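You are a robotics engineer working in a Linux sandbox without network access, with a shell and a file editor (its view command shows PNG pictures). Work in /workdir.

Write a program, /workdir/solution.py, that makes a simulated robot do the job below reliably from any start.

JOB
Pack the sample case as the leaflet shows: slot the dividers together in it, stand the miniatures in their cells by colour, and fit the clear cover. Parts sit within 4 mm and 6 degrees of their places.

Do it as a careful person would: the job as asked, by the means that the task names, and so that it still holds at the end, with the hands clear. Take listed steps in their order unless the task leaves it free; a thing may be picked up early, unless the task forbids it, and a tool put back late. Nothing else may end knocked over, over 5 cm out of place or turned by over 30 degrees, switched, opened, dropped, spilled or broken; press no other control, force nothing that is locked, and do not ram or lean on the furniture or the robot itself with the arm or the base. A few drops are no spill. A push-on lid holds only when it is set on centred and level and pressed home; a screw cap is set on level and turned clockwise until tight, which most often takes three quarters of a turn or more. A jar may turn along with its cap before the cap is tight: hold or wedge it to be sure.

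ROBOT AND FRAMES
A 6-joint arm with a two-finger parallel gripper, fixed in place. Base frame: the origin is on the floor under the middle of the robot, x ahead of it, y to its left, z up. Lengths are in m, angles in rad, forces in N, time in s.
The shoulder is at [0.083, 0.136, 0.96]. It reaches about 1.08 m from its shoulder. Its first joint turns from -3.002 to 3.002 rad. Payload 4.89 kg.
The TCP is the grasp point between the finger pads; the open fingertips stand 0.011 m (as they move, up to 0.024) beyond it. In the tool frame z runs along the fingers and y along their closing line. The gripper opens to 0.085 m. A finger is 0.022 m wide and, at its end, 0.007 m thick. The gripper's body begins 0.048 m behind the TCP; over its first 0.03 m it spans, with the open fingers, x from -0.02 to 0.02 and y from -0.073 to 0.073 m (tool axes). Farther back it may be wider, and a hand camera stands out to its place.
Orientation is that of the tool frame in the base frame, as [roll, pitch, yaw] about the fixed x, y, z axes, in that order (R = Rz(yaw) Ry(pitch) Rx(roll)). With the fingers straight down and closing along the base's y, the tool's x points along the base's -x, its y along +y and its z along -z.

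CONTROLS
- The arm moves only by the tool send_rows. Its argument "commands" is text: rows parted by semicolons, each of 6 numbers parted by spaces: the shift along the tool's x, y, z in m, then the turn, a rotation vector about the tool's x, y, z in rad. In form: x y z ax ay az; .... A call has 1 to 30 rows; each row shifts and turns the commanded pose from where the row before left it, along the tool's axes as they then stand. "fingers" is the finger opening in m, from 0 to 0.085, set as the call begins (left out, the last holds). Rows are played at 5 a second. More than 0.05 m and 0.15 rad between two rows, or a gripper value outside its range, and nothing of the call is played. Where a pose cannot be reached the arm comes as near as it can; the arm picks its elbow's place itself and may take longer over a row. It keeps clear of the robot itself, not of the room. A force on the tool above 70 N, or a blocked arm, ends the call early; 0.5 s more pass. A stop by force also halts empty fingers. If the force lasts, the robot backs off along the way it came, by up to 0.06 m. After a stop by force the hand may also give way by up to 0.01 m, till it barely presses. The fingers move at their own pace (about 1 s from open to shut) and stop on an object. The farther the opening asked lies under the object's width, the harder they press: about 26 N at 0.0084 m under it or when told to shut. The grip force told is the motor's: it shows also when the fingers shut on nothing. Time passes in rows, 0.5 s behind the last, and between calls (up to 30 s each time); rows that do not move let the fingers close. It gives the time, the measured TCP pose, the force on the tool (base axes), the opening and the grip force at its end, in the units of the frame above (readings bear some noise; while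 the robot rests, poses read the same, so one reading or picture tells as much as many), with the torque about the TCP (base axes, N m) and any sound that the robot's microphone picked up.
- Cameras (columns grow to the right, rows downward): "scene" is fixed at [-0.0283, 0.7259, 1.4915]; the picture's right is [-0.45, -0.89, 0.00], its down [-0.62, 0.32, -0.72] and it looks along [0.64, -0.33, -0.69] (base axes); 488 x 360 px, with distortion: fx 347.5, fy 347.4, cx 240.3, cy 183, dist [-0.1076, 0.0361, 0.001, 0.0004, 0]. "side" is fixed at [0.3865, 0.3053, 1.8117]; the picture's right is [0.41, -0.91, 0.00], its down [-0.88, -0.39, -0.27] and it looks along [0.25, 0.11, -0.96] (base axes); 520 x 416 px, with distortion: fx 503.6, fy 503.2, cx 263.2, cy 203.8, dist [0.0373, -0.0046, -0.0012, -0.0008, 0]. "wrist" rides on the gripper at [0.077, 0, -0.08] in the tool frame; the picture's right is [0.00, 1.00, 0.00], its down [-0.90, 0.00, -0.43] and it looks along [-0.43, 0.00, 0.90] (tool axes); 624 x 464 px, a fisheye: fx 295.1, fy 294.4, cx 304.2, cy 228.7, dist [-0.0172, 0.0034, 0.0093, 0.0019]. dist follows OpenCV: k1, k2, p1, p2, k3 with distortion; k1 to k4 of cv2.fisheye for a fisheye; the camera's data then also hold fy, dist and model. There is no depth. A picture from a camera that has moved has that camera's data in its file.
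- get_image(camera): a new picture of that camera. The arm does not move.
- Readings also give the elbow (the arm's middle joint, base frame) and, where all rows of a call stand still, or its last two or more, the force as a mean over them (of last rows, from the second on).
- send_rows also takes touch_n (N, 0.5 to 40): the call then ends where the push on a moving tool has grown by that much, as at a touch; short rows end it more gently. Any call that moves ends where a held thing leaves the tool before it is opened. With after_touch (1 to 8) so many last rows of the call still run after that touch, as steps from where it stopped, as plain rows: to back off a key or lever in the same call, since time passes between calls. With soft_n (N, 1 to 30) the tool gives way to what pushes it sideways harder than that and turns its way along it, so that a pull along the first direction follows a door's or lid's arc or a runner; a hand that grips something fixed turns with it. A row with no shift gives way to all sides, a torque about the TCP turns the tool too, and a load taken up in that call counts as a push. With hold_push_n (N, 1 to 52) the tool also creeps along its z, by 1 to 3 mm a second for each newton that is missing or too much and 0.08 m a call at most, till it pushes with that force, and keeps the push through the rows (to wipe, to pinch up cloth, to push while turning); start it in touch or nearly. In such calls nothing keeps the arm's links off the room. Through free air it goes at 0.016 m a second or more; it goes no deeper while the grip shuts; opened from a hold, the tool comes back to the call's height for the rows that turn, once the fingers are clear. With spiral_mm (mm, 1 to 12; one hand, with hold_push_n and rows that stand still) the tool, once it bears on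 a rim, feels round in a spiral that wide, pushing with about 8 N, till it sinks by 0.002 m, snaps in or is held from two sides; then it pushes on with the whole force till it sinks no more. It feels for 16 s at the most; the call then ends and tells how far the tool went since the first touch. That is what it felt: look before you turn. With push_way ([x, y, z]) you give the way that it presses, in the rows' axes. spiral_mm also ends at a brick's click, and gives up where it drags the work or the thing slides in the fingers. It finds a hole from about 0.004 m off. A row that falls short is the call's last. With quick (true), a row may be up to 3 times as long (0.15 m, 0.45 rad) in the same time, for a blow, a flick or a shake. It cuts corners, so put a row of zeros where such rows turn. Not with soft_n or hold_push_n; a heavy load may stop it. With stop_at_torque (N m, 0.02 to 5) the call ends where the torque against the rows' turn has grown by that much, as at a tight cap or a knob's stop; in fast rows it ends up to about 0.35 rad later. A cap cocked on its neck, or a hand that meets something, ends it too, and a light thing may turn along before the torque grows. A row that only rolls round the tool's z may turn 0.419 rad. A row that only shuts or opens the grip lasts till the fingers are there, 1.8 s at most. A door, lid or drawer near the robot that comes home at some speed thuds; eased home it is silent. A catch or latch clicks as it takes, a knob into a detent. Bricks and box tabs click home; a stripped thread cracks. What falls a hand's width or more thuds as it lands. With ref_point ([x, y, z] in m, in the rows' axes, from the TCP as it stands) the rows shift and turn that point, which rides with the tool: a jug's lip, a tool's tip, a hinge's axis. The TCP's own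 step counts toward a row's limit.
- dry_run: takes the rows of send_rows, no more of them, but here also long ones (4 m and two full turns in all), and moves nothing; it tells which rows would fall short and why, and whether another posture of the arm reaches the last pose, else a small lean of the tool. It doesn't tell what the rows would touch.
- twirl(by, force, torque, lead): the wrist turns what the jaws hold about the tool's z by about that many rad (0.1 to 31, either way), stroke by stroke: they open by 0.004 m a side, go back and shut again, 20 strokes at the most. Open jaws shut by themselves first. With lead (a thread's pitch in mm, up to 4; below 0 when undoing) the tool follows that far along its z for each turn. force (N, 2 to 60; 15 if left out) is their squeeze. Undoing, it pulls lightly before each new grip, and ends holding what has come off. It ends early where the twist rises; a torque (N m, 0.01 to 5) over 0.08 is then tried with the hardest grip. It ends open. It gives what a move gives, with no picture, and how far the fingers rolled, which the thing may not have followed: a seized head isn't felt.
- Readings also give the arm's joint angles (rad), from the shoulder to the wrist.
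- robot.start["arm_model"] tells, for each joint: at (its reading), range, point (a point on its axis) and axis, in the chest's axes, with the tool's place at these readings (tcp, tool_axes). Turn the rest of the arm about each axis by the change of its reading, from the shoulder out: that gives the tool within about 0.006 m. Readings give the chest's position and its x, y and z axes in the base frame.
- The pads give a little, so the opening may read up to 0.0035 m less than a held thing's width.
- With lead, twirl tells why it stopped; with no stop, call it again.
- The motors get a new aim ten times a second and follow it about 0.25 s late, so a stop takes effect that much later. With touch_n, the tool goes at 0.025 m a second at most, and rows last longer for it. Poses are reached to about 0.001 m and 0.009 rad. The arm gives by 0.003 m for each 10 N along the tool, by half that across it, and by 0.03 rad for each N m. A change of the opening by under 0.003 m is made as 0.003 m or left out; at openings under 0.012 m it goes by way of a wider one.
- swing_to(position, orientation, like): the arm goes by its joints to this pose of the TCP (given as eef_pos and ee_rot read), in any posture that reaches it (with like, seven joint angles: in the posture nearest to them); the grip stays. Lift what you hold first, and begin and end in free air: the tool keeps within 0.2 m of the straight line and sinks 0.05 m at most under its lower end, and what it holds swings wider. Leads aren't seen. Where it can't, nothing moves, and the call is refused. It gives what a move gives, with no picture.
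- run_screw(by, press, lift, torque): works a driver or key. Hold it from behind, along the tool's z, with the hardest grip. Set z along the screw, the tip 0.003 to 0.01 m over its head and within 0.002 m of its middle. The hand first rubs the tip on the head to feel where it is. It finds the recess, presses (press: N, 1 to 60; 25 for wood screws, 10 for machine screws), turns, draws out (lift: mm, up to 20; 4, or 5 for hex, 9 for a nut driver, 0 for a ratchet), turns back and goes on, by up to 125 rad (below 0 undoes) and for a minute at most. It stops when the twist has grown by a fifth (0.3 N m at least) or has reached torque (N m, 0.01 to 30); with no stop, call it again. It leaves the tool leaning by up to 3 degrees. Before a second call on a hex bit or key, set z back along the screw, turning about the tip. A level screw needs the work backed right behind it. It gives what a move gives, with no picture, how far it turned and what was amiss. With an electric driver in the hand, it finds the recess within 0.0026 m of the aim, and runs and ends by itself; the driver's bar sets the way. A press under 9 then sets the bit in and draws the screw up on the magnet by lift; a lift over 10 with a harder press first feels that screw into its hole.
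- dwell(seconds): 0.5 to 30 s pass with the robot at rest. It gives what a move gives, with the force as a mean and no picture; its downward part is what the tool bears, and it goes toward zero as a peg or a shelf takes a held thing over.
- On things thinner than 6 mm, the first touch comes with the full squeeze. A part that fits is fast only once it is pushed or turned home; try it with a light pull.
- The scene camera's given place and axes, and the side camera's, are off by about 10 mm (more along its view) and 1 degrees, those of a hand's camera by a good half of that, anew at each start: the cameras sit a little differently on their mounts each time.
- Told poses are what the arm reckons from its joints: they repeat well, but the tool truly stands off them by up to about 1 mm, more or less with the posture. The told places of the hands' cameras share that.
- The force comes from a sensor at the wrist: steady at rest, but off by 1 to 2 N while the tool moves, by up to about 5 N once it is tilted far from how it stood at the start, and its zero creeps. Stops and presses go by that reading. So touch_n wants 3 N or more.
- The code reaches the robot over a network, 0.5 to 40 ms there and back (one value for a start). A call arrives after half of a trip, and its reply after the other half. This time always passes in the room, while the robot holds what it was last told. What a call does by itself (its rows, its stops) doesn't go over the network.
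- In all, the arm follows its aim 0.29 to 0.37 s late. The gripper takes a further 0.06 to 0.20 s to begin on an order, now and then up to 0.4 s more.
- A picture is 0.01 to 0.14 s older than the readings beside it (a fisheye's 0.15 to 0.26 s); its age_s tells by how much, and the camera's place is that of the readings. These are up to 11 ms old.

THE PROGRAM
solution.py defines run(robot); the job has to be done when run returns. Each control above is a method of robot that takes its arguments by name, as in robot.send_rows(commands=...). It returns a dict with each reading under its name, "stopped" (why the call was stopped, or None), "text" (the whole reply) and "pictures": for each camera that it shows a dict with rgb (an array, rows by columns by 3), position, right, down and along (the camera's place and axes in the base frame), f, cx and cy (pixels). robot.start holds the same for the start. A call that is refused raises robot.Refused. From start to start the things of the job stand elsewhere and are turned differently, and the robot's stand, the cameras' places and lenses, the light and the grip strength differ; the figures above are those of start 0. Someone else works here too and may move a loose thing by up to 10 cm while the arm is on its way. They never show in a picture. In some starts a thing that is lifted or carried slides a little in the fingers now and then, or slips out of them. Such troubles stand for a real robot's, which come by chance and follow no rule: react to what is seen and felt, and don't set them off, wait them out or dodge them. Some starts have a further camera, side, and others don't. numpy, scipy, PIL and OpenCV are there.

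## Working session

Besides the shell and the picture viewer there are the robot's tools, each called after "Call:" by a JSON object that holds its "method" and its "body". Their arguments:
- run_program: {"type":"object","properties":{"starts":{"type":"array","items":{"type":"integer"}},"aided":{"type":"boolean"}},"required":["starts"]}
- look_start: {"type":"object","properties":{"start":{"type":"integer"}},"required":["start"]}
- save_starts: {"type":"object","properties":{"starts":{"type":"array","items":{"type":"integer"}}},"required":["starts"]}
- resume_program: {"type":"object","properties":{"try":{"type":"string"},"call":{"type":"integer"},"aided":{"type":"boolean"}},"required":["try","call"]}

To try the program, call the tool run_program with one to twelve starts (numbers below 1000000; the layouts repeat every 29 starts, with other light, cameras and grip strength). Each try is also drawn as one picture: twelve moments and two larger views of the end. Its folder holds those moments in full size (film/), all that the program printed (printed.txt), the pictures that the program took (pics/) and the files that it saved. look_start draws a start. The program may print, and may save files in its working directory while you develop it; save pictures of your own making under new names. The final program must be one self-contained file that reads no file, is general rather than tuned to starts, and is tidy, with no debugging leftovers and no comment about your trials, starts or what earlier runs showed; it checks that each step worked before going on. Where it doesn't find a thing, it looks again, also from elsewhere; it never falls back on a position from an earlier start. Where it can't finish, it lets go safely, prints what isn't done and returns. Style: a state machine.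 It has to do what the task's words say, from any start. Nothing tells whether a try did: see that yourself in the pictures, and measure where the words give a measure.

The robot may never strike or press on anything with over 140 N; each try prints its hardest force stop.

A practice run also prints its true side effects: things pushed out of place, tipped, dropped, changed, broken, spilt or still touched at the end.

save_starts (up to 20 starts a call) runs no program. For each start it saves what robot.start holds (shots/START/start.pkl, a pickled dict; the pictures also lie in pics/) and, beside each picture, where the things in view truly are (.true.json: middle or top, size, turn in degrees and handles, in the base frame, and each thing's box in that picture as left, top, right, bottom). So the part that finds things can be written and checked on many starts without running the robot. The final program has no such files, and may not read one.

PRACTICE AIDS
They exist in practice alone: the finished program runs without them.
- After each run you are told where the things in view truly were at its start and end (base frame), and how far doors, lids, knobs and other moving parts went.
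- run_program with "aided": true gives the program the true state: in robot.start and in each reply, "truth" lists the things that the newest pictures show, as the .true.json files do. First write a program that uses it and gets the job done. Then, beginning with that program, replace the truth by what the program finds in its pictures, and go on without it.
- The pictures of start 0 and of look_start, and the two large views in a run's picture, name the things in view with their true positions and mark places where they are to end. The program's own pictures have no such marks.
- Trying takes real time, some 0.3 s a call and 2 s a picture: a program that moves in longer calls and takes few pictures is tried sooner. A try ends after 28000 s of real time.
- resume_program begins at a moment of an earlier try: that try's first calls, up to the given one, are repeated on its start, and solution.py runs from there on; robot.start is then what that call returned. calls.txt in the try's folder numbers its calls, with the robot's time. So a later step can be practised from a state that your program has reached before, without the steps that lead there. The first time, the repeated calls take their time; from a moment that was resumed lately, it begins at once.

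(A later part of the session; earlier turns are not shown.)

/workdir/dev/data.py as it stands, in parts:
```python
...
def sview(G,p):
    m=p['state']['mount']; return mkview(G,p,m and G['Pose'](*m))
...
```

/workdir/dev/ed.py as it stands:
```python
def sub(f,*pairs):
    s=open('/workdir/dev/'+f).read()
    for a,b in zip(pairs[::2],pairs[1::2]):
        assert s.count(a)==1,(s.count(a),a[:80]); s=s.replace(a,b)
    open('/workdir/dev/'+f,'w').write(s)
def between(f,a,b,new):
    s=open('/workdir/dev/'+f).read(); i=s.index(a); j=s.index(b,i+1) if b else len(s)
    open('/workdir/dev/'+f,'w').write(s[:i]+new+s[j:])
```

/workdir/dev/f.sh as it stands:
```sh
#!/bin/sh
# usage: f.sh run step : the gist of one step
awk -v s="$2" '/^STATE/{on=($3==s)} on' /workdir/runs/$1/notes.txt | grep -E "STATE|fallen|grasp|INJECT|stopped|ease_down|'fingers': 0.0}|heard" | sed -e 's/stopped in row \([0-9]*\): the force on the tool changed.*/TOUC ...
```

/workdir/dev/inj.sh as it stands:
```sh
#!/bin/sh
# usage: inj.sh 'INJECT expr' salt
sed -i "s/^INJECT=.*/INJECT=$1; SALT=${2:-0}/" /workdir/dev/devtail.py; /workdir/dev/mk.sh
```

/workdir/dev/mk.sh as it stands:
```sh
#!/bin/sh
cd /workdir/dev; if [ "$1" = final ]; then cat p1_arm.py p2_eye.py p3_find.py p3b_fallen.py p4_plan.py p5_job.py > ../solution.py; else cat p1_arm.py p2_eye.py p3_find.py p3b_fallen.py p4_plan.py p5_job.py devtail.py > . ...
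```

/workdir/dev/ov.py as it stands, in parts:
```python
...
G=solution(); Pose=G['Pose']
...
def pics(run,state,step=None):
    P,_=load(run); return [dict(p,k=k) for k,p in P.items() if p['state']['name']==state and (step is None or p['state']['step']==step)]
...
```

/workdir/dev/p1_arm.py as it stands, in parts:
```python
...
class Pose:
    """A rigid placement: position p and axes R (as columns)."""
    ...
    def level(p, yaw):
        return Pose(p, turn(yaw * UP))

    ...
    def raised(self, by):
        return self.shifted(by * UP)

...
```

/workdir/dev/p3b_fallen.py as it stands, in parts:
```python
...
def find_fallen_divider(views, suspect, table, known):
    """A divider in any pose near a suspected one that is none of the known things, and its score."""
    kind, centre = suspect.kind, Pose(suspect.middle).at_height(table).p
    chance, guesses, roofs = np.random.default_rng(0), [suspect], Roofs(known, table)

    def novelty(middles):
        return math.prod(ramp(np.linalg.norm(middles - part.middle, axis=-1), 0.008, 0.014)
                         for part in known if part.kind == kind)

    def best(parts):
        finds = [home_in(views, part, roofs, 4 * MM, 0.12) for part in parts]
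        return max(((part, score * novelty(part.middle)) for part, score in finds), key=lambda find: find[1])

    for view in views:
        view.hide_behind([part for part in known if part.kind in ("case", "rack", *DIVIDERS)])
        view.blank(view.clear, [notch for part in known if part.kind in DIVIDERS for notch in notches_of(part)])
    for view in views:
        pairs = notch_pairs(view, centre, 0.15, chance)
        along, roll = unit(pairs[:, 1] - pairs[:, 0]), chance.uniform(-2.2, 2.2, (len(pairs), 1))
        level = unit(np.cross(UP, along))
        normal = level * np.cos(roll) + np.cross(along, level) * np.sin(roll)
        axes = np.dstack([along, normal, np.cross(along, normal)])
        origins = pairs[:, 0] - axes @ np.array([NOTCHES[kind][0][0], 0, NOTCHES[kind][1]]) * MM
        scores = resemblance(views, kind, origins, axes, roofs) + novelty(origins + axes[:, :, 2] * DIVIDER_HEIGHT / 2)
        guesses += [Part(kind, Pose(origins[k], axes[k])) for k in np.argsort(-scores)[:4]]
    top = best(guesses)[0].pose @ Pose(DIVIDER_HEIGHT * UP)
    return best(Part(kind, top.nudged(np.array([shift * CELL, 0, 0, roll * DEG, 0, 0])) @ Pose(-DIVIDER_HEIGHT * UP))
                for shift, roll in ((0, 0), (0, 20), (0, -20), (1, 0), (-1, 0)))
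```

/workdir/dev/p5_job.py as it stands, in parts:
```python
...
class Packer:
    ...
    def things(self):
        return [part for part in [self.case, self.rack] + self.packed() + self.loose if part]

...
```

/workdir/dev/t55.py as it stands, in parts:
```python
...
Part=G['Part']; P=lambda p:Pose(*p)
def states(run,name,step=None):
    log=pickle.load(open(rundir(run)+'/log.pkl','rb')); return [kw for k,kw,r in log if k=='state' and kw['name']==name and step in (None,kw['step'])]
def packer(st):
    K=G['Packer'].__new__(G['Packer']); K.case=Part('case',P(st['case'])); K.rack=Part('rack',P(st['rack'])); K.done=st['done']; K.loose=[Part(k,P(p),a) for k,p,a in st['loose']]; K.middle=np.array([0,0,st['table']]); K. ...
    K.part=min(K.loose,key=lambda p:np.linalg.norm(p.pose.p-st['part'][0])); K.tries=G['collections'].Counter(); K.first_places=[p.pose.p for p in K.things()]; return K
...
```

View /workdir/tmp/a.png

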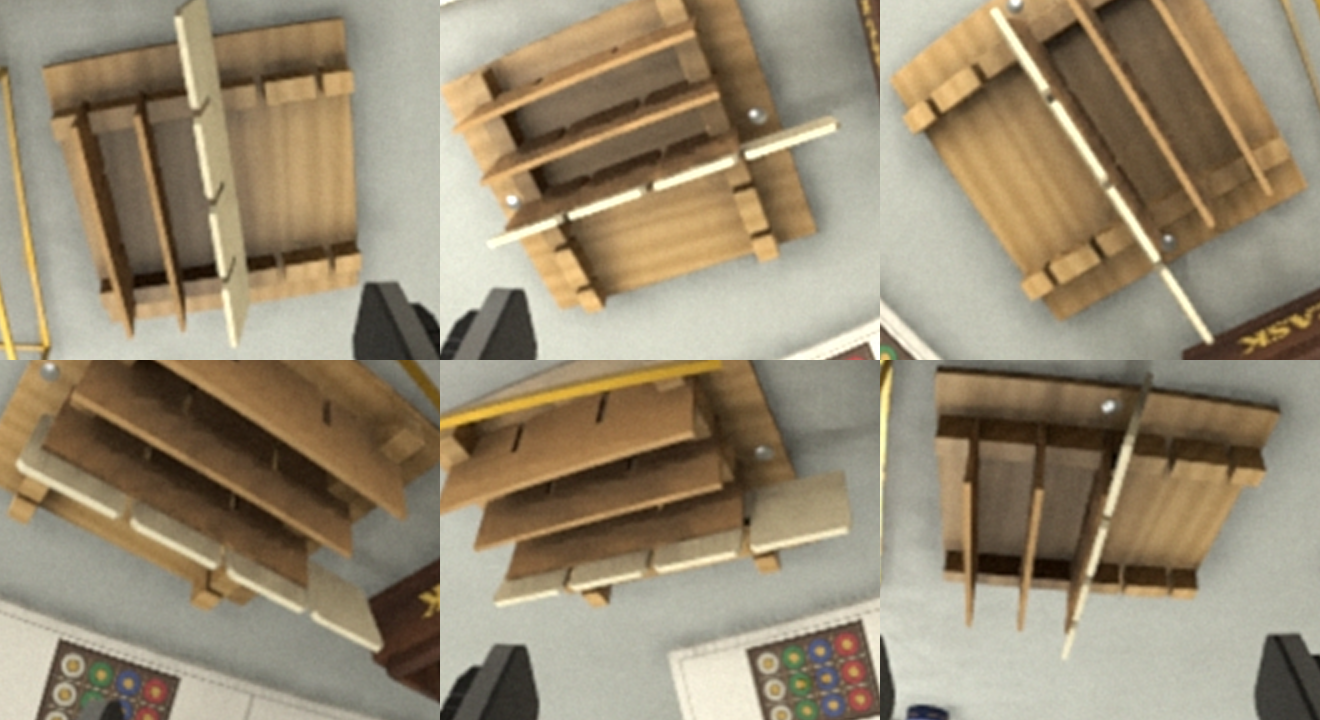

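```bash
cd /workdir/dev; cat > t74.py <<'E'
from t55 import *
sts=states('037_start51','size_up_divider',1); P_=pics('037_start51','size_up_divider',1)
for n in (0,4,5):
    st=sts[n]; K=packer(st); ps=P_[6*n:6*n+6]
    o=[o for o in ps[0]['truth'] if 'long' in o['name'] and o['centre'][0]>0.7][0]; print({k:v for k,v in o.items() if k!='box'})
    known=[p for p in K.things() if p is not K.part]; print([(p.kind,np.round(p.middle*1e3).tolist()) for p in known if p.kind in G['DIVIDERS']],K.part.kind)
    views=[sview(G,p) for p in ps]; r,s=G['find_fallen_divider'](views,K.part,K.table,known); print(np.round(r.middle*1e3),np.round(r.pose.R[:,2],2),s)
    roofs=G['Roofs'](known,K.table)
    for t in (-16,0,16):
        pose=Pose.level(o['centre'],np.radians(-45))@Pose(R=G['turn']([np.radians(t),0,0]))@Pose([0,0,-.022]); part=Part('long',pose)
        r,s=G['home_in'](views,part,roofs,.002,.06); print(t,'%.2f'%G['rate'](views,part,roofs),[round(G['rate']([v],part,roofs),2) for v in views],'->',np.round(r.middle*1e3),np.round(r.pose.R[:,2],2),'%.2f'%s)
E
python3 t74.py; sed -n 1,140p p2_eye.py
```

```text
{'name': 'long divider', 'centre': [0.765, 0.299, 0.784], 'size': [0.179, 0.003, 0.044], 'yaw': -45.0, 'tilt': 16, 'foot_top_z': [0.762, 0.805]}
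[('long', [563.0, 408.0, 770.0]), ('short', [778.0, 282.0, 768.0]), ('short', [757.0, 261.0, 768.0]), ('short', [736.0, 240.0, 768.0])] long
[747. 316. 784.] [-0.2  -0.19  0.96] 0.2188817072584829
-16 -0.29 [np.float64(-0.09), np.float64(-0.31), np.float64(-0.29), np.float64(-0.27), np.float64(-0.32), np.float64(-0.28)] -> [764. 298. 782.] [0.33 0.17 0.93] 0.02
0 -0.15 [np.float64(-0.25), np.float64(-0.23), np.float64(-0.24), np.float64(-0.13), np.float64(-0.15), np.float64(-0.25)] -> [766. 299. 782.] [-0.16 -0.18  0.97] 0.37
16 0.34 [np.float64(0.19), np.float64(0.0), np.float64(0.0), np.float64(0.25), np.float64(0.29), np.float64(0.0)] -> [765. 298. 783.] [-0.18 -0.21  0.96] 0.38
{'name': 'long divider', 'centre': [0.764, 0.298, 0.784], 'size': [0.179, 0.003, 0.044], 'yaw': -45.0, 'tilt': 5, 'foot_top_z': [0.762, 0.806]}
[('long', [563.0, 409.0, 770.0]), ('short', [757.0, 261.0, 768.0]), ('short', [735.0, 240.0, 768.0])] long
[654. 387. 777.] [-0.11 -0.23  0.97] 0.1464718887682027
-16 -0.16 [np.float64(-0.06), np.float64(-0.12), np.float64(-0.09), np.float64(-0.12), np.float64(-0.18), np.float64(-0.15)] -> [762. 296. 782.] [0.07 0.03 1.  ] 0.10
0 0.02 [np.float64(0.0), np.float64(0.02), np.float64(0.0), np.float64(-0.04), np.float64(0.06), np.float64(-0.02)] -> [764. 298. 784.] [-0.09 -0.09  0.99] 0.11
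16 0.02 [np.float64(-0.01), np.float64(0.0), np.float64(-0.01), np.float64(0.0), np.float64(0.02), np.float64(0.01)] -> [767. 300. 787.] [-0.2  -0.19  0.96] 0.14
{'name': 'long divider', 'centre': [0.766, 0.3, 0.784], 'size': [0.179, 0.003, 0.044], 'yaw': -45.0, 'tilt': 0, 'foot_top_z': [0.762, 0.806]}
[('long', [563.0, 409.0, 770.0]), ('short', [757.0, 261.0, 768.0]), ('short', [736.0, 240.0, 768.0])] long
[766. 300. 791.] [-0.09 -0.07  0.99] 0.23271413670805047
-16 -0.05 [np.float64(0.0), np.float64(-0.04), np.float64(-0.07), np.float64(0.02), np.float64(-0.08), np.float64(0.0)] -> [764. 298. 784.] [0.09 0.06 0.99] 0.13
0 0.13 [np.float64(0.08), np.float64(0.02), np.float64(0.01), np.float64(0.07), np.float64(0.16), np.float64(0.15)] -> [766. 299. 789.] [-0.08 -0.04  1.  ] 0.22
16 0.07 [np.float64(0.06), np.float64(0.0), np.float64(0.0), np.float64(0.07), np.float64(0.03), np.float64(0.06)] -> [766. 300. 791.] [-0.09 -0.06  0.99] 0.23


# ---------------------------------------------------------------- pictures

def ramp(value, low, high):
    return np.clip((value - low) / (high - low), 0, 1)


def box(x, y, z):
    """Corners of a box; a number stands for a span about zero. All in mm."""
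    spans = [(-s / 2, s / 2) if np.isscalar(s) else s for s in (x, y, z)]
    return np.array(list(itertools.product(*spans)), float) * MM


def lathe(*profile):
    """Points of a round solid from (radius, height) pairs in mm."""
    angles = np.linspace(0, 2 * math.pi, 48, endpoint=False)
    return np.vstack([np.c_[r * np.cos(angles), r * np.sin(angles), np.full(48, z)] for r, z in profile]) * MM


def fingertip(opening):
    """How far the fingertips stand beyond the TCP."""
    return float(np.interp(opening, [0.0, 0.02, 0.04, 0.06, 0.085], [0.024, 0.0237, 0.022, 0.0185, 0.011]))


def camera_on_hand():
    along = unit(np.array([-0.43, 0.0, 0.903]))
    right = np.array([0.0, 1.0, 0.0])
    return Pose(CAMERA_ON_HAND, np.column_stack([right, np.cross(along, right), along]))


class View:
    """A picture of the hand camera, with colours relative to the grey of the table."""

    def __init__(self, picture, hand, opening, mount=None):
        self.hand, self.depth = hand, None
        self.pose = hand @ (mount or camera_on_hand())
        self.focal = np.array([picture["f"], picture["fy"]], float)
        self.centre = np.array([picture["cx"], picture["cy"]], float)
        self.bend = np.array(picture["dist"], float)
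        rgb = picture["rgb"].astype(np.float32)
        self.clear = self.unhidden(rgb.shape[:2], opening, 2.0 if mount else 9.0)
        seen = rgb[self.clear > 0]
        pale = seen[np.ptp(seen, axis=1) < 0.25 * seen.max(axis=1)]
        pale = pale if len(pale) > 500 else seen
        level = pale.sum(axis=1)
        self.rgb = rgb / np.median(pale[level > 0.6 * np.percentile(level, 90)], axis=0)

    def unhidden(self, size, opening, margin):
        """1 where the picture shows the room, 0 on the gripper and outside the lens."""
        rows, columns = np.indices(size)
        clear = np.float32(np.hypot(columns - self.centre[0], rows - self.centre[1]) < 1.04 * self.focal[0])
        half, tip = opening / 2 / MM, fingertip(opening) / MM + margin
        pieces = [box((-20, 20 + margin), (y, y + 20), (-75, -26 + margin)) for y in range(-90, 90, 20)]
        for side in (-1, 1):
            pieces.append(box(22 + 2 * margin, (half - margin, half + 8 + margin), (-30, tip)) * [1, side, 1])
            pieces.append(box(27 + 2 * margin, (half - margin, half + 20 + margin), (-60, tip - 36)) * [1, side, 1])
        self.blank(clear, map(self.hand, pieces))
        return cv2.erode(clear, np.ones((5, 5), np.uint8), borderValue=0)

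    def blank(self, image, solids):
        for solid in solids:
            cv2.fillConvexPoly(image, cv2.convexHull(self.pixels(solid).astype(np.int32)), 0)

    def bent(self, angle):
        """How far from the picture's centre, in focal lengths, the lens puts a ray that is this far off its axis."""
        return angle * np.polyval(np.r_[self.bend[::-1], 1.0], angle * angle)

    def pixels(self, points, pose=None):
        pose = pose or self.pose
        c = (np.asarray(points) - pose.p) @ pose.R
        radius = np.hypot(c[..., 0], c[..., 1]) + 1e-12
        angle = np.minimum(np.arctan2(radius, c[..., 2]), 1.5)
        return c[..., :2] * (self.bent(angle) / radius)[..., None] * self.focal + self.centre

    def rays(self):
        """The direction in which each pixel looks."""
        angles = np.linspace(0, 1.5, 200)
        spots = (np.dstack(np.indices(self.clear.shape)[::-1]) - self.centre) / self.focal
        bent = np.linalg.norm(spots, axis=2, keepdims=True) + 1e-9
        angle = np.interp(bent, self.bent(angles), angles)
        return np.dstack([spots * np.sin(angle) / bent, np.cos(angle)]) @ self.pose.R.T

    def hide_behind(self, parts):
        """From now on the view counts nothing as shown that lies behind the boxes around these parts' pieces."""
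        rays, depth = self.rays(), np.ones_like(self.clear)
        for part in parts:
            eye, own = part.pose.inverse()(self.pose.p), np.moveaxis(rays @ part.pose.R + 1e-9, 2, 0).copy()
            for piece in SOLIDS[part.kind]:
                walls = [(corner - eye)[:, None, None] / own for corner in (piece.min(axis=0), piece.max(axis=0))]
                enter, leave = np.minimum(*walls).max(axis=0), np.maximum(*walls).min(axis=0)
                np.minimum(depth, enter, out=depth, where=(0 < enter) & (enter < leave), casting="unsafe")
        self.depth = cv2.GaussianBlur(depth, (0, 0), 0.7)

    @functools.lru_cache(maxsize=28)
    def map(self, name):
        if name in CONTRASTS:
            return self.rgb @ np.array(CONTRASTS[name], np.float32)
        return LIKENESS[name](*cv2.split(cv2.GaussianBlur(self.rgb, (0, 0), 0.8) + 0.03)).astype(np.float32)

    @staticmethod
    def read(image, pixels):
        shape = pixels.shape[:-1] + image.shape[2:]
        if not pixels.size:
            return np.zeros(shape, np.float32)
        grid = pixels.astype(np.float32).reshape(-1, pixels.shape[-2], 2)
        return cv2.remap(image, grid, None, cv2.INTER_LINEAR).reshape(shape)

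    def at(self, name, points):
        """A map's values at points of the room, and whether the picture shows them."""
        pixels = self.pixels(points)
        clear = self.read(self.clear, pixels)
        if self.depth is not None:
            clear = clear * ramp(self.read(self.depth, pixels) - np.linalg.norm(points - self.pose.p, axis=-1), 0, 4 * MM)
        return self.read(self.map(name), pixels), clear


# Linear mixes of red, green and blue in which a part stands out brighter than what is around it.
CONTRASTS = {
    "brown": (2.7, -2.85, -0.85),
    "yellow": (0.4, 0.6, -1.0),
    "wood": (1.2, 0.4, -1.1),
    "pale": (1 / 3, 1 / 3, 1 / 3),
}


def slits(r, g, b):
    warmth = np.log(np.maximum(1.5 * r - 0.5 * b, 0.03))
    return ramp(cv2.morphologyEx(warmth, cv2.MORPH_BLACKHAT, cv2.getStructuringElement(cv2.MORPH_ELLIPSE, (9, 9))),
                0.05, 0.5)


def brass(r, g, b):
    return ramp(b / g, 0.90, 0.65) * ramp(g / r, 0.60, 0.72) * ramp(g / r, 1.12, 1.02)


def bars(*channels):
    thin = cv2.morphologyEx(brass(*channels), cv2.MORPH_TOPHAT, cv2.getStructuringElement(cv2.MORPH_ELLIPSE, (13, 13)))
    return np.sqrt(cv2.GaussianBlur(ramp(thin, 0.15, 0.7), (0, 0), 3))
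```

```bash
cd /workdir/dev; cat > e.py <<'E'
from ed import *
sub('p3b_fallen.py','((0, 0), (0, 20), (0, -20), (1, 0), (-1, 0)))','((0, 0), (0, 20), (0, -20), (0.5, 0), (-0.5, 0), (1, 0), (-1, 0)))')
E
python3 e.py; ./mk.sh; python3 t74.py | grep -v "^-\?[0-9]* " | head -3; cat > t75.py <<'E'
from t55 import *
for run,step in (('037_start19',3),):
  sts=states(run,'size_up_divider',step); P_=pics(run,'size_up_divider',step)
  for n in (0,1,2):
    st=sts[n]; K=packer(st); ps=P_[6*n:6*n+6]
    known=[p for p in K.things() if p is not K.part]
    views=[sview(G,p) for p in ps]; r,s=G['find_fallen_divider'](views,K.part,K.table,known); print(np.round(r.middle*1e3),np.round(r.pose.R[:,2],2),s)
    roofs=G['Roofs'](known,K.table)
    for name,alt in (('flipx',r.pose@Pose([0,0,.044],G['turn']([np.pi,0,0]))),('down',r.pose.raised(-.009)@Pose([0,0,.044],G['turn']([np.pi,0,0])))):
        q,s=G['home_in'](views,Part('short',alt),roofs,.004,.12); print('  ',name,np.round(q.middle*1e3),np.round(q.pose.R[:,2],2),'%.2f'%s)
E
python3 t75.py
```

```text
2061 ../solution.py
{'name': 'long divider', 'centre': [0.765, 0.299, 0.784], 'size': [0.179, 0.003, 0.044], 'yaw': -45.0, 'tilt': 16, 'foot_top_z': [0.762, 0.805]}
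[('long', [563.0, 408.0, 770.0]), ('short', [778.0, 282.0, 768.0]), ('short', [757.0, 261.0, 768.0]), ('short', [736.0, 240.0, 768.0])] long
[765. 298. 783.] [-0.18 -0.21  0.96] 0.37455473296935177
[704. 233. 763.] [-0.41 -0.61  0.67] 0.5372863704338201
   flipx [708. 238. 761.] [ 0.39  0.71 -0.58] 0.43
   down [708. 238. 760.] [ 0.41  0.71 -0.57] 0.43
[702. 232. 764.] [-0.47 -0.65  0.6 ] 0.5720823901834574
   flipx [710. 243. 760.] [ 0.45  0.67 -0.59] 0.47
   down [710. 243. 758.] [ 0.48  0.68 -0.55] 0.46
[702. 232. 753.] [-0.49 -0.62 -0.62] 0.7046342148245704
   flipx [704. 234. 755.] [0.46 0.57 0.68] 0.45
   down [703. 233. 754.] [0.49 0.6  0.63] 0.45
```

```bash
cd /workdir/dev; ./inj.sh '[(range(0,5),4)]' 33
```

```text
2061 ../solution.py
```

Call:
{"method": "run_program", "body": {"starts": [3,8,17,21,26,39], "aided": true}}

```text
start 3: the program ran to its end; ended at 916 s after 421 calls; force stops 0; side effects: none; picture: runs/038_start3/film.png
truly, at the start (base frame, m): sample case middle [0.671, 0.369, 0.767], turned 12.0 degrees; long divider middle [0.94, 0.304, 0.768], turned -45.0 degrees; long divider middle [0.962, 0.326, 0.768], turned -45.0 degrees; short divider middle [0.877, 0.241, 0.768], turned -45.0 degrees; short divider middle [0.898, 0.262, 0.768], turned -45.0 degrees; short divider middle [0.919, 0.283, 0.768], turned -45.0 degrees; red miniature middle [0.452, 0.69, 0.789], turned -93.0 degrees; red miniature middle [0.308, 0.573, 0.789], turned -44.0 degrees; red miniature middle [0.623, 0.55, 0.789], turned -11.0 degrees; blue miniature middle [0.324, 0.642, 0.789], turned 40.0 degrees; blue miniature middle [0.374, 0.498, 0.789], turned -39.0 degrees; blue miniature middle [0.528, 0.615, 0.789], turned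 10.0 degrees; green miniature middle [0.499, 0.75, 0.789], turned 42.0 degrees; green miniature middle [0.641, 0.627, 0.789], turned -33.0 degrees; green miniature middle [0.543, 0.522, 0.789], turned -61.0 degrees; white miniature middle [0.394, 0.73, 0.789], turned -49.0 degrees
truly, at the end (base frame, m): sample case middle [0.67, 0.371, 0.767], turned 12.0 degrees; long divider middle [0.674, 0.349, 0.77], turned 12.0 degrees; long divider middle [0.665, 0.392, 0.77], turned -168.0 degrees; short divider middle [0.712, 0.379, 0.77], turned 102.0 degrees; short divider middle [0.67, 0.37, 0.77], turned 102.0 degrees; short divider middle [0.627, 0.361, 0.77], turned -78.0 degrees; red miniature middle [0.452, 0.69, 0.789], turned -93.0 degrees; red miniature middle [0.308, 0.573, 0.789], turned -44.0 degrees; red miniature middle [0.623, 0.55, 0.789], turned -11.0 degrees; blue miniature middle [0.324, 0.642, 0.789], turned 40.0 degrees; blue miniature middle [0.374, 0.498, 0.789], turned -39.0 degrees; blue miniature middle [0.528, 0.615, 0.789], turned 10.0 degrees; green miniature middle [0.499, 0.75, 0.789], turned 42.0 degrees; green miniature middle [0.641, 0.627, 0.789], turned -33.0 degrees; green miniature middle [0.543, 0.522, 0.789], turned -61.0 degrees; white miniature middle [0.394, 0.73, 0.789], turned -49.0 degrees
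drops {0: 0.26, 2: 0.19, 3: 0.29, 4: 0.32}
Cannot finish: STOP
Not in place: red miniature, red miniature, red miniature, blue miniature, blue miniature, blue miniature, green miniature, green miniature, green miniature, white miniature, white miniature, white miniature, cover
MB 414 calls 421 pics 89 real 772 repeats {'approach0': 2, 'take0': 3, 'carry0': 3, 'choose0': 3, 'size_up_divider0': 2, 'carry1': 2, 'approach2': 2, 'take2': 3, 'carry2': 3, 'choose2': 3, 'size_up_divider2': 3, 'plan_rescue2': 3, 'drag2': 2, 'approach3': 2, 'take3': 3, 'carry3': 3, 'choose3': 3, 'size_up_divider3': 2, 'approach4': 2, 'take4': 4, 'carry4': 3, 'choose4': 4, 'size_up_divider4': 2, 'plan_rescue4': 2, 'set_aside4': 3}

start 8: the program ran to its end; ended at 1266 s after 595 calls; force stops 0; side effects: none; picture: runs/038_start8/film.png
truly, at the start (base frame, m): sample case middle [0.728, 0.364, 0.767], turned 108.0 degrees; long divider middle [0.94, 0.233, 0.768], turned -45.0 degrees; long divider middle [0.962, 0.255, 0.768], turned -45.0 degrees; short divider middle [0.877, 0.17, 0.768], turned -45.0 degrees; short divider middle [0.898, 0.191, 0.768], turned -45.0 degrees; short divider middle [0.919, 0.212, 0.768], turned -45.0 degrees; red miniature middle [0.46, 0.444, 0.789], turned 173.0 degrees; red miniature middle [0.327, 0.616, 0.789], turned -1.0 degrees; red miniature middle [0.577, 0.3, 0.789], turned -115.0 degrees; blue miniature middle [0.248, 0.548, 0.789], turned 132.0 degrees; blue miniature middle [0.333, 0.427, 0.789], turned -127.0 degrees; blue miniature middle [0.606, 0.615, 0.789], turned 0.0 degrees; green miniature middle [0.425, 0.686, 0.789], turned -131.0 degrees; green miniature middle [0.661, 0.526, 0.789], turned -70.0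 degrees; green miniature middle [0.508, 0.395, 0.789], turned -91.0 degrees; white miniature middle [0.559, 0.663, 0.789], turned 82.0 degrees
truly, at the end (base frame, m): sample case middle [0.731, 0.362, 0.767], turned 107.0 degrees; long divider middle [0.71, 0.356, 0.77], turned 107.0 degrees; long divider middle [0.752, 0.369, 0.77], turned 107.0 degrees; short divider middle [0.718, 0.405, 0.77], turned -162.0 degrees; short divider middle [0.744, 0.321, 0.77], turned 17.0 degrees; short divider middle [0.73, 0.363, 0.77], turned 17.0 degrees; red miniature middle [0.46, 0.444, 0.789], turned 173.0 degrees; red miniature middle [0.327, 0.616, 0.789], turned -1.0 degrees; red miniature middle [0.577, 0.3, 0.789], turned -115.0 degrees; blue miniature middle [0.248, 0.548, 0.789], turned 132.0 degrees; blue miniature middle [0.333, 0.427, 0.789], turned -127.0 degrees; blue miniature middle [0.606, 0.615, 0.789], turned 0.0 degrees; green miniature middle [0.425, 0.686, 0.789], turned -131.0 degrees; green miniature middle [0.661, 0.526, 0.789], turned -70.0 degrees; green miniature middle [0.508, 0.395, 0.789], turned -91.0 degrees; white miniature middle [0.559, 0.663, 0.789], turned 82.0 degrees
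drops {0: 0.28, 2: 0.4, 3: 0.54, 4: 0.21}
Cannot finish: STOP
Not in place: red miniature, red miniature, red miniature, blue miniature, blue miniature, blue miniature, green miniature, green miniature, green miniature, white miniature, white miniature, white miniature, cover
MB 552 calls 595 pics 186 real 1028 repeats {'approach0': 2, 'take0': 3, 'carry0': 3, 'choose0': 3, 'size_up_divider0': 2, 'carry1': 2, 'approach2': 3, 'take2': 2, 'carry2': 3, 'choose2': 4, 'size_up_divider2': 3, 'approach3': 4, 'take3': 6, 'choose3': 9, 'size_up_divider3': 11, 'plan_rescue3': 2, 'survey3': 3, 'take_stock3': 3, 'read_rack3': 3, 'carry3': 3, 'approach4': 2, 'take4': 4, 'carry4': 3, 'choose4': 4, 'size_up_divider4': 2, 'plan_rescue4': 2, 'set_aside4': 4}

start 17: the program ran to its end; ended at 817 s after 402 calls; force stops 0; side effects: none; picture: runs/038_start17/film.png
truly, at the start (base frame, m): sample case middle [0.666, 0.573, 0.767], turned -131.0 degrees; long divider middle [0.87, 0.446, 0.768], turned -45.0 degrees; long divider middle [0.891, 0.467, 0.768], turned -45.0 degrees; short divider middle [0.806, 0.382, 0.768], turned -45.0 degrees; short divider middle [0.827, 0.403, 0.768], turned -45.0 degrees; short divider middle [0.848, 0.425, 0.768], turned -45.0 degrees; red miniature middle [0.427, 0.752, 0.789], turned -93.0 degrees; red miniature middle [0.298, 0.86, 0.789], turned -46.0 degrees; red miniature middle [0.496, 0.715, 0.789], turned -58.0 degrees; blue miniature middle [0.2, 0.753, 0.789], turned -124.0 degrees; blue miniature middle [0.294, 0.633, 0.789], turned -66.0 degrees; blue miniature middle [0.517, 0.869, 0.789], turned -56.0 degrees; green miniature middle [0.303, 0.776, 0.789], turned -36.0 degrees; green miniature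 middle [0.529, 0.615, 0.789], turned -95.0 degrees; green miniature middle [0.46, 0.456, 0.789], turned -2.0 degrees; white miniature middle [0.474, 0.92, 0.789], turned 38.0 degrees
truly, at the end (base frame, m): sample case middle [0.665, 0.576, 0.767], turned -131.0 degrees; long divider middle [0.649, 0.59, 0.77], turned -131.0 degrees; long divider middle [0.682, 0.562, 0.77], turned 49.0 degrees; short divider middle [0.636, 0.543, 0.77], turned -40.0 degrees; short divider middle [0.665, 0.576, 0.77], turned -41.0 degrees; short divider middle [0.694, 0.609, 0.77], turned -41.0 degrees; red miniature middle [0.427, 0.752, 0.789], turned -93.0 degrees; red miniature middle [0.298, 0.86, 0.789], turned -46.0 degrees; red miniature middle [0.496, 0.715, 0.789], turned -58.0 degrees; blue miniature middle [0.2, 0.753, 0.789], turned -124.0 degrees; blue miniature middle [0.294, 0.633, 0.789], turned -66.0 degrees; blue miniature middle [0.517, 0.869, 0.789], turned -56.0 degrees; green miniature middle [0.303, 0.776, 0.789], turned -36.0 degrees; green miniature middle [0.529, 0.615, 0.789], turned -95.0 degrees; green miniature middle [0.46, 0.456, 0.789], turned -2.0 degrees; white miniature middle [0.474, 0.92, 0.789], turned 38.0 degrees
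drops {0: 0.18, 1: 0.37, 3: 0.45, 4: 0.72}
Cannot finish: STOP
Not in place: red miniature, red miniature, red miniature, blue miniature, blue miniature, blue miniature, green miniature, green miniature, green miniature, white miniature, white miniature, white miniature, cover
MB 419 calls 402 pics 86 real 636 repeats {'approach0': 2, 'take0': 4, 'carry0': 3, 'choose0': 4, 'size_up_divider0': 2, 'plan_rescue0': 2, 'set_aside0': 3, 'approach1': 2, 'take1': 4, 'carry1': 3, 'choose1': 4, 'size_up_divider1': 2, 'plan_rescue1': 2, 'set_aside1': 2, 'carry2': 2, 'approach3': 2, 'take3': 2, 'carry3': 3, 'choose3': 3, 'approach4': 2, 'take4': 3, 'carry4': 3, 'choose4': 3, 'size_up_divider4': 2}

start 21: the program ran to its end; ended at 763 s after 371 calls; force stops 0; side effects: none; picture: runs/038_start21/film.png
truly, at the start (base frame, m): sample case middle [0.619, 0.293, 0.767], turned 143.0 degrees; long divider middle [0.94, 0.233, 0.768], turned -45.0 degrees; long divider middle [0.962, 0.255, 0.768], turned -45.0 degrees; short divider middle [0.877, 0.17, 0.768], turned -45.0 degrees; short divider middle [0.898, 0.191, 0.768], turned -45.0 degrees; short divider middle [0.919, 0.212, 0.768], turned -45.0 degrees; red miniature middle [0.504, 0.536, 0.789], turned -30.0 degrees; red miniature middle [0.375, 0.565, 0.789], turned -105.0 degrees; red miniature middle [0.652, 0.473, 0.789], turned 45.0 degrees; blue miniature middle [0.242, 0.565, 0.789], turned -123.0 degrees; blue miniature middle [0.289, 0.495, 0.789], turned 123.0 degrees; blue miniature middle [0.451, 0.619, 0.789], turned -69.0 degrees; green miniature middle [0.305, 0.611, 0.789], turned 80.0 degrees; green miniature middle [0.597, 0.521, 0.789], turned 143.0 degrees; green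 miniature middle [0.466, 0.408, 0.789], turned -47.0 degrees; white miniature middle [0.502, 0.712, 0.789], turned 148.0 degrees
truly, at the end (base frame, m): sample case middle [0.62, 0.295, 0.767], turned 142.0 degrees; long divider middle [0.607, 0.278, 0.77], turned 142.0 degrees; long divider middle [0.633, 0.313, 0.77], turned -38.0 degrees; short divider middle [0.62, 0.296, 0.77], turned 52.0 degrees; short divider middle [0.585, 0.322, 0.77], turned 53.0 degrees; short divider middle [0.919, 0.212, 0.768], turned -45.0 degrees; red miniature middle [0.504, 0.536, 0.789], turned -30.0 degrees; red miniature middle [0.375, 0.565, 0.789], turned -105.0 degrees; red miniature middle [0.652, 0.473, 0.789], turned 45.0 degrees; blue miniature middle [0.242, 0.565, 0.789], turned -123.0 degrees; blue miniature middle [0.289, 0.495, 0.789], turned 123.0 degrees; blue miniature middle [0.451, 0.619, 0.789], turned -69.0 degrees; green miniature middle [0.305, 0.611, 0.789], turned 80.0 degrees; green miniature middle [0.597, 0.521, 0.789], turned 143.0 degrees; green miniature middle [0.466, 0.408, 0.789], turned -47.0 degrees; white miniature middle [0.502, 0.712, 0.789], turned 148.0 degrees
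drops {0: 0.36, 1: 0.35, 2: 0.2, 3: 0.56}
Cannot finish: STOP
Not in place: short divider, red miniature, red miniature, red miniature, blue miniature, blue miniature, blue miniature, green miniature, green miniature, green miniature, white miniature, white miniature, white miniature, cover
MB 450 calls 371 pics 93 real 623 repeats {'approach0': 2, 'take0': 3, 'carry0': 3, 'choose0': 3, 'size_up_divider0': 2, 'approach1': 2, 'take1': 3, 'carry1': 3, 'choose1': 3, 'size_up_divider1': 2, 'approach2': 2, 'take2': 2, 'carry2': 3, 'choose2': 3, 'size_up_divider2': 2, 'approach3': 2, 'take3': 4, 'carry3': 3, 'choose3': 4, 'size_up_divider3': 3, 'plan_rescue3': 2, 'set_aside3': 2}

start 26: the program ran to its end; ended at 1186 s after 497 calls; force stops 0; side effects: none; picture: runs/038_start26/film.png
truly, at the start (base frame, m): sample case middle [0.596, 0.517, 0.767], turned -108.0 degrees; long divider middle [0.87, 0.375, 0.768], turned -45.0 degrees; long divider middle [0.891, 0.396, 0.768], turned -45.0 degrees; short divider middle [0.806, 0.311, 0.768], turned -45.0 degrees; short divider middle [0.827, 0.332, 0.768], turned -45.0 degrees; short divider middle [0.849, 0.354, 0.768], turned -45.0 degrees; red miniature middle [0.423, 0.703, 0.789], turned -44.0 degrees; red miniature middle [0.265, 0.744, 0.789], turned 91.0 degrees; red miniature middle [0.464, 0.62, 0.789], turned 10.0 degrees; blue miniature middle [0.235, 0.662, 0.789], turned -7.0 degrees; blue miniature middle [0.253, 0.578, 0.789], turned -30.0 degrees; blue miniature middle [0.467, 0.759, 0.789], turned -108.0 degrees; green miniature middle [0.39, 0.777, 0.789], turned -22.0 degrees; green miniature middle [0.535, 0.733, 0.789], turned 89.0 degrees; green miniature middle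 [0.389, 0.487, 0.789], turned 153.0 degrees; white miniature middle [0.311, 0.836, 0.789], turned 35.0 degrees
truly, at the end (base frame, m): sample case middle [0.597, 0.52, 0.767], turned -108.0 degrees; long divider middle [0.576, 0.527, 0.77], turned 72.0 degrees; long divider middle [0.618, 0.513, 0.77], turned -108.0 degrees; short divider middle [0.597, 0.52, 0.77], turned -18.0 degrees; short divider middle [0.893, 0.393, 0.768], turned -45.0 degrees; short divider middle [0.611, 0.561, 0.77], turned -18.0 degrees; red miniature middle [0.423, 0.703, 0.789], turned -44.0 degrees; red miniature middle [0.265, 0.744, 0.789], turned 91.0 degrees; red miniature middle [0.464, 0.62, 0.789], turned 10.0 degrees; blue miniature middle [0.235, 0.662, 0.789], turned -7.0 degrees; blue miniature middle [0.253, 0.578, 0.789], turned -30.0 degrees; blue miniature middle [0.467, 0.759, 0.789], turned -108.0 degrees; green miniature middle [0.39, 0.777, 0.789], turned -22.0 degrees; green miniature middle [0.535, 0.733, 0.789], turned 89.0 degrees; green miniature middle [0.389, 0.487, 0.789], turned 153.0 degrees; white miniature middle [0.311, 0.836, 0.789], turned 35.0 degrees
drops {0: 0.16, 1: 0.35, 2: 0.36, 3: 0.57}
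Cannot finish: STOP
Not in place: short divider, red miniature, red miniature, red miniature, blue miniature, blue miniature, blue miniature, green miniature, green miniature, green miniature, white miniature, white miniature, white miniature, cover
MB 499 calls 497 pics 138 real 997 repeats {'approach0': 2, 'take0': 2, 'carry0': 3, 'choose0': 3, 'approach1': 2, 'take1': 9, 'carry1': 3, 'choose1': 9, 'size_up_divider1': 10, 'plan_rescue1': 9, 'drag1': 2, 'set_aside1': 2, 'approach2': 2, 'take2': 2, 'carry2': 3, 'choose2': 3, 'approach3': 2, 'take3': 4, 'carry3': 3, 'choose3': 4, 'size_up_divider3': 3, 'plan_rescue3': 2, 'set_aside3': 2}

start 39: the program ran to its end; ended at 951 s after 491 calls; force stops 0; side effects: none; picture: runs/038_start39/film.png
truly, at the start (base frame, m): sample case middle [0.556, 0.422, 0.767], turned 165.0 degrees; long divider middle [0.834, 0.339, 0.768], turned -45.0 degrees; long divider middle [0.856, 0.361, 0.768], turned -45.0 degrees; short divider middle [0.768, 0.279, 0.768], turned -45.0 degrees; short divider middle [0.792, 0.297, 0.768], turned -45.0 degrees; short divider middle [0.813, 0.318, 0.768], turned -45.0 degrees; red miniature middle [0.481, 0.604, 0.789], turned -19.0 degrees; red miniature middle [0.364, 0.691, 0.789], turned 76.0 degrees; red miniature middle [0.415, 0.643, 0.789], turned 147.0 degrees; blue miniature middle [0.219, 0.744, 0.789], turned -118.0 degrees; blue miniature middle [0.247, 0.53, 0.789], turned 15.0 degrees; blue miniature middle [0.468, 0.713, 0.789], turned 84.0 degrees; green miniature middle [0.28, 0.675, 0.789], turned 57.0 degrees; green miniature middle [0.533, 0.645, 0.789], turned 33.0 degrees; green miniature middle [0.417, 0.521, 0.789], turned -72.0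 degrees; white miniature middle [0.415, 0.755, 0.789], turned -145.0 degrees
truly, at the end (base frame, m): sample case middle [0.554, 0.423, 0.767], turned 165.0 degrees; long divider middle [0.549, 0.402, 0.77], turned -15.0 degrees; long divider middle [0.56, 0.444, 0.77], turned -15.0 degrees; short divider middle [0.554, 0.423, 0.77], turned 75.0 degrees; short divider middle [0.512, 0.434, 0.77], turned 74.0 degrees; short divider middle [0.597, 0.412, 0.77], turned 75.0 degrees; red miniature middle [0.481, 0.604, 0.789], turned -19.0 degrees; red miniature middle [0.364, 0.691, 0.789], turned 76.0 degrees; red miniature middle [0.415, 0.643, 0.789], turned 147.0 degrees; blue miniature middle [0.219, 0.744, 0.789], turned -118.0 degrees; blue miniature middle [0.247, 0.53, 0.789], turned 15.0 degrees; blue miniature middle [0.468, 0.713, 0.789], turned 84.0 degrees; green miniature middle [0.28, 0.675, 0.789], turned 57.0 degrees; green miniature middle [0.533, 0.645, 0.789], turned 33.0 degrees; green miniature middle [0.417, 0.521, 0.789], turned -72.0 degrees; white miniature middle [0.415, 0.755, 0.789], turned -145.0 degrees
drops {0: 0.27, 1: 0.33, 3: 0.15, 4: 0.37}
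Cannot finish: STOP
Not in place: red miniature, red miniature, red miniature, blue miniature, blue miniature, blue miniature, green miniature, green miniature, green miniature, white miniature, white miniature, white miniature, cover
MB 451 calls 491 pics 98 real 771 repeats {'approach0': 2, 'take0': 4, 'carry0': 3, 'choose0': 4, 'size_up_divider0': 3, 'plan_rescue0': 2, 'set_aside0': 3, 'approach1': 2, 'take1': 5, 'carry1': 3, 'choose1': 5, 'size_up_divider1': 3, 'plan_rescue1': 3, 'set_aside1': 2, 'carry2': 2, 'approach3': 2, 'take3': 2, 'carry3': 3, 'choose3': 3, 'approach4': 2, 'take4': 3, 'carry4': 3, 'choose4': 3, 'size_up_divider4': 2, 'set_aside4': 2}
```

```bash
cd /workdir/dev; ./f.sh 038_start26 1 | cut -c1-150 | grep -v "^ grasp\|ease_down" | head -36; echo =====; ./f.sh 038_start8 3 | cut -c1-150 | grep -v "^ grasp\|ease_down" | head -30
```

```text
@approach @take  #102 t190 1 {'fingers': 0.0} [889. 397.6 780.2] F [ 0.08 -0.15 -0.14] w2.9 
@carry  INJECT drop at row 3 of 23
 #105 t194 3 {'fingers': 0.05} [821.6 382.1 899.9] F [ 0.1 -0.2 0.1] w50.4 heard: thud
 #106 t195 1 {'fingers': 0.0} [821.5 381.6 899.5] F [-0.12 -0.28 -0.18] w0.0 
@recover @choose @size_up_divider  fallen long 0.82 [923. 430. 755.] tilt 129 err [ 0.9 -0.5 -0.6] true tilt 131
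@size_up_divider  fallen long 0.84 [923. 429. 756.] tilt 132 err [ 0.6 -0.7 -0.2] true tilt 131
@plan_rescue  grasp lack 4.8 thick 44 tilt 49 phi 100 slant -0.47 extra 0 at [85. -2. 21.]
@take  #132 t284 8 t5.0 [852.5 500.1 775.4] F [-1.4 0.1 0.9] w52.8 TOUCH r8
@choose @size_up_divider  fallen long 0.87 [924. 431. 748.] tilt 106 err [ 0.5 -0.4 0.1] true tilt 108
@plan_rescue  grasp lack 1.5 thick 44 tilt 31 phi 96 slant -0.16 extra 0 at [84. -2. 22.]
@take  #150 t343 9 t5.0 [856.8 498.2 782.9] F [-0.8 -0.1 -0.3] w53.1 TOUCH r8
@choose @size_up_divider  fallen long 0.84 [923. 431. 741.] tilt 89 err [ 0.4 -0.5 0.1] true tilt 90
@plan_rescue  grasp lack 6.3 thick 44 tilt 42 phi 85 slant -0.10 extra 0 at [87. -4. 22.]
@drag  #168 t412 5 t6.0 [914.8 422.3 766.9] F [-0.7 -0.9 2.4] w49.9 TOUCH r5
@size_up_divider  fallen long 0.90 [930. 463. 742.] tilt 89 err [ 0.6 -0. 0.6] true tilt 90
@plan_rescue  grasp lack 5.5 thick 44 tilt 42 phi 85 slant -0.11 extra 0 at [87. -4. 22.]
@drag  #185 t482 5 t6.0 [906.9 474.2 766.3] F [-0.3 -0.7 1.6] w49.9 TOUCH r5
@size_up_divider  fallen long 0.89 [904. 478. 742.] tilt 89 err [ 0.7 -0.5 0.7] true tilt 90
@plan_rescue  grasp lack 0.6 thick 44 tilt 15 phi 90 slant -0.02 extra 0 at [-84. 1. 22.]
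@take  #202 t530 1 {'fingers': 0.0} [826.9 524.3 767.7] F [-0.38 1.06 4.59] w0.0 stopped in row 1: the held thing le
@choose @size_up_divider  fallen long 0.89 [902. 469. 742.] tilt 89 err [ 0.6 -0.3 0.5] true tilt 90
@plan_rescue  grasp lack 0.8 thick 44 tilt 15 phi 90 slant 0.02 extra 0 at [-84. 1. 22.]
@take  #220 t580 1 {'fingers': 0.0} [821.1 508.7 768.1] F [-0.75 2.45 4.05] w0.0 stopped in row 1: the held thing le
@choose @size_up_divider  fallen long 0.89 [907. 475. 741.] tilt 90 err [0.5 0.3 0.3] true tilt 90
@plan_rescue  grasp lack 1.0 thick 44 tilt 15 phi 90 slant -0.01 extra 0 at [-84. 1. 22.]
@take  #238 t632 1 {'fingers': 0.0} [822.5 503.8 768.1] F [-1.46 1.25 5.27] w0.0 stopped in row 1: the held thing le
@choose @size_up_divider  fallen long 0.90 [908. 475. 741.] tilt 89 err [ 0.2 -0.1 0.5] true tilt 90
@plan_rescue  grasp lack 1.1 thick 44 tilt 15 phi 90 slant 0.02 extra 0 at [21. -1. 22.]
@take  #256 t687 1 {'fingers': 0.0} [882.7 483.5 765. ] F [0.02 0.89 2.52] w44.0 
@set_aside  #262 t698 5 t6.0 [593.1 231.6 837.4] F [-0.7 -0.4 -0.4] w44.0 TOUCH r5
@choose @size_up_divider  fallen long 0.87 [612. 211. 813.] tilt 89 err [0.7 0.1 0.1] true tilt 90
@plan_rescue  grasp lack 0.0 thick 3 tilt 60 phi 15 slant 0.85 extra 45 at [-42. -0. 38.]
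@take  #280 t748 1 {'fingers': 0.0} [628.4 161.3 839.9] F [-0.07 -0.44 3.79] w4.0 
@set_aside  #286 t764 16 t8.0 [860.2 435.1 824. ] F [-0.3 0.2 -0.3] w2.9 TOUCH r7
 #290 t769 5 t6.0 [856.4 430. 809.3] F [-0.4 -0.1 0.3] w2.9 TOUCH r5
@choose @approach @take  #297 t779 1 {'fingers': 0.0} [891.4 395.4 781. ] F [-0.37 -0.17 -0.37] w2.9 
=====
@approach @take  #236 t474 8 t5.0 [851.2 205.8 826.9] F [1.3 0.6 0.7] w16.0 TOUCH r5
@choose @approach @take  #242 t482 9 t5.0 [849.2 208.6 827.5] F [0.3 1. 0.2] w16.0 TOUCH r5
@choose @size_up_divider  fallen short 0.37 [968. 169. 758.] tilt 121 err [ 90.5 -1.3 -10. ] true tilt 0
@size_up_divider  fallen short 0.36 [969. 170. 759.] tilt 122 err [92.1 -0.3 -9.4] true tilt 0
@plan_rescue  grasp lack 0.9 thick 3 tilt 36 phi 180 slant -0.59 extra 33 at [-57. 0. 6.]
@take  #271 t561 1 {'fingers': 0.0} [998.7 220.2 793.5] F [-1.13 0.55 -1.06] w0.0 
@choose @size_up_divider  fallen short 0.44 [885. 202. 779.] tilt 10 err [ 0.3 -0.6 -0.4] true tilt 10
@size_up_divider  fallen short 0.35 [887. 249. 760.] tilt 96 err [ 2.3 46.2 -18.6] true tilt 10
@survey @take_stock @read_rack @choose @size_up_divider  fallen short 0.34 [978. 179. 758.] tilt 121 err [ 93.1 -24.4 -21.1] true tilt 10
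@size_up_divider  fallen short 0.44 [885. 203. 778.] tilt 10 err [ 0.5 -0.5 -0.7] true tilt 10
@size_up_divider  fallen short 0.33 [888. 249. 760.] tilt 94 err [ 3.3 45.7 -18.5] true tilt 10
@survey @take_stock @read_rack @choose @size_up_divider  fallen short 0.27 [698. 442. 749.] tilt 97 err [-32. 78.7 -21.1] true tilt 0
@size_up_divider  fallen short 0.22 [766. 410. 786.] tilt 24 err [36. 47. 15.6] true tilt 0
@survey @take_stock @read_rack @choose @approach @take  #424 t903 1 {'fingers': 0.0} [885.6 201.6 789.5] F [0.59 0.11 0.14] w2.7 
@carry  INJECT drop at row 5 of 15
 #427 t908 3 {'fingers': 0.05} [805.5 303.4 908.3] F [0.6 0.5 0.5] w50.2 heard: thud
 #428 t911 1 {'fingers': 0.0} [804.3 303.7 908.5] F [0.61 0.4 0.53] w0.0 
@recover @choose @size_up_divider  fallen short 0.76 [850. 217. 777.] tilt 44 err [-0.1 -1. 0.6] true tilt 46
@size_up_divider  fallen short 0.75 [850. 217. 776.] tilt 44 err [-0. -1.3 0.4] true tilt 46
@plan_rescue  grasp lack 0.0 thick 3 tilt 27 phi 15 slant 0.37 extra 33 at [-57. -0. 38.]
@take  #455 t979 1 {'fingers': 0.0} [800.7 258.1 811.7] F [-0.33 -0.04 0.38] w2.7 
@set_aside  #460 t989 16 t8.0 [920.1 304. 819.8] F [ 0.3 -0.1 1. ] w2.7 TOUCH r10
 #463 t992 5 t6.0 [917. 298.7 809.8] F [ 0.4 0.1 -0.1] w2.7 TOUCH r5
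@choose @approach @take  #470 t1008 1 {'fingers': 0.0} [848.4 203.9 799.7] F [-1.52 -1.77 1.09] w2.7 
@carry @square_up  #476 t1022 16 t20.0 [800.4 290.7 848. ] F [1.5 0.7 1.1] w2.7 TOUCH r12
@carry @slot_in  #491 t1044 8 t6.0 [760.3 417.7 821.2] F [ 0.4 -0.1 0. ] w2.7 TOUCH r7
 #495 t1049 5 t6.0 [761.7 417.8 801.8] F [0.6 0.7 0.6] w2.7 TOUCH r5
@press_divider  #498 t1055 13 {'fingers': 0.0} [719.2 404.6 845.8] F [0.5 0. 1. ] w0.0 
 #500 t1058 6 t8.0 [719.4 404.9 815.6] F [0.7 0.3 1. ] w0.0 TOUCH r6
@choose 
```

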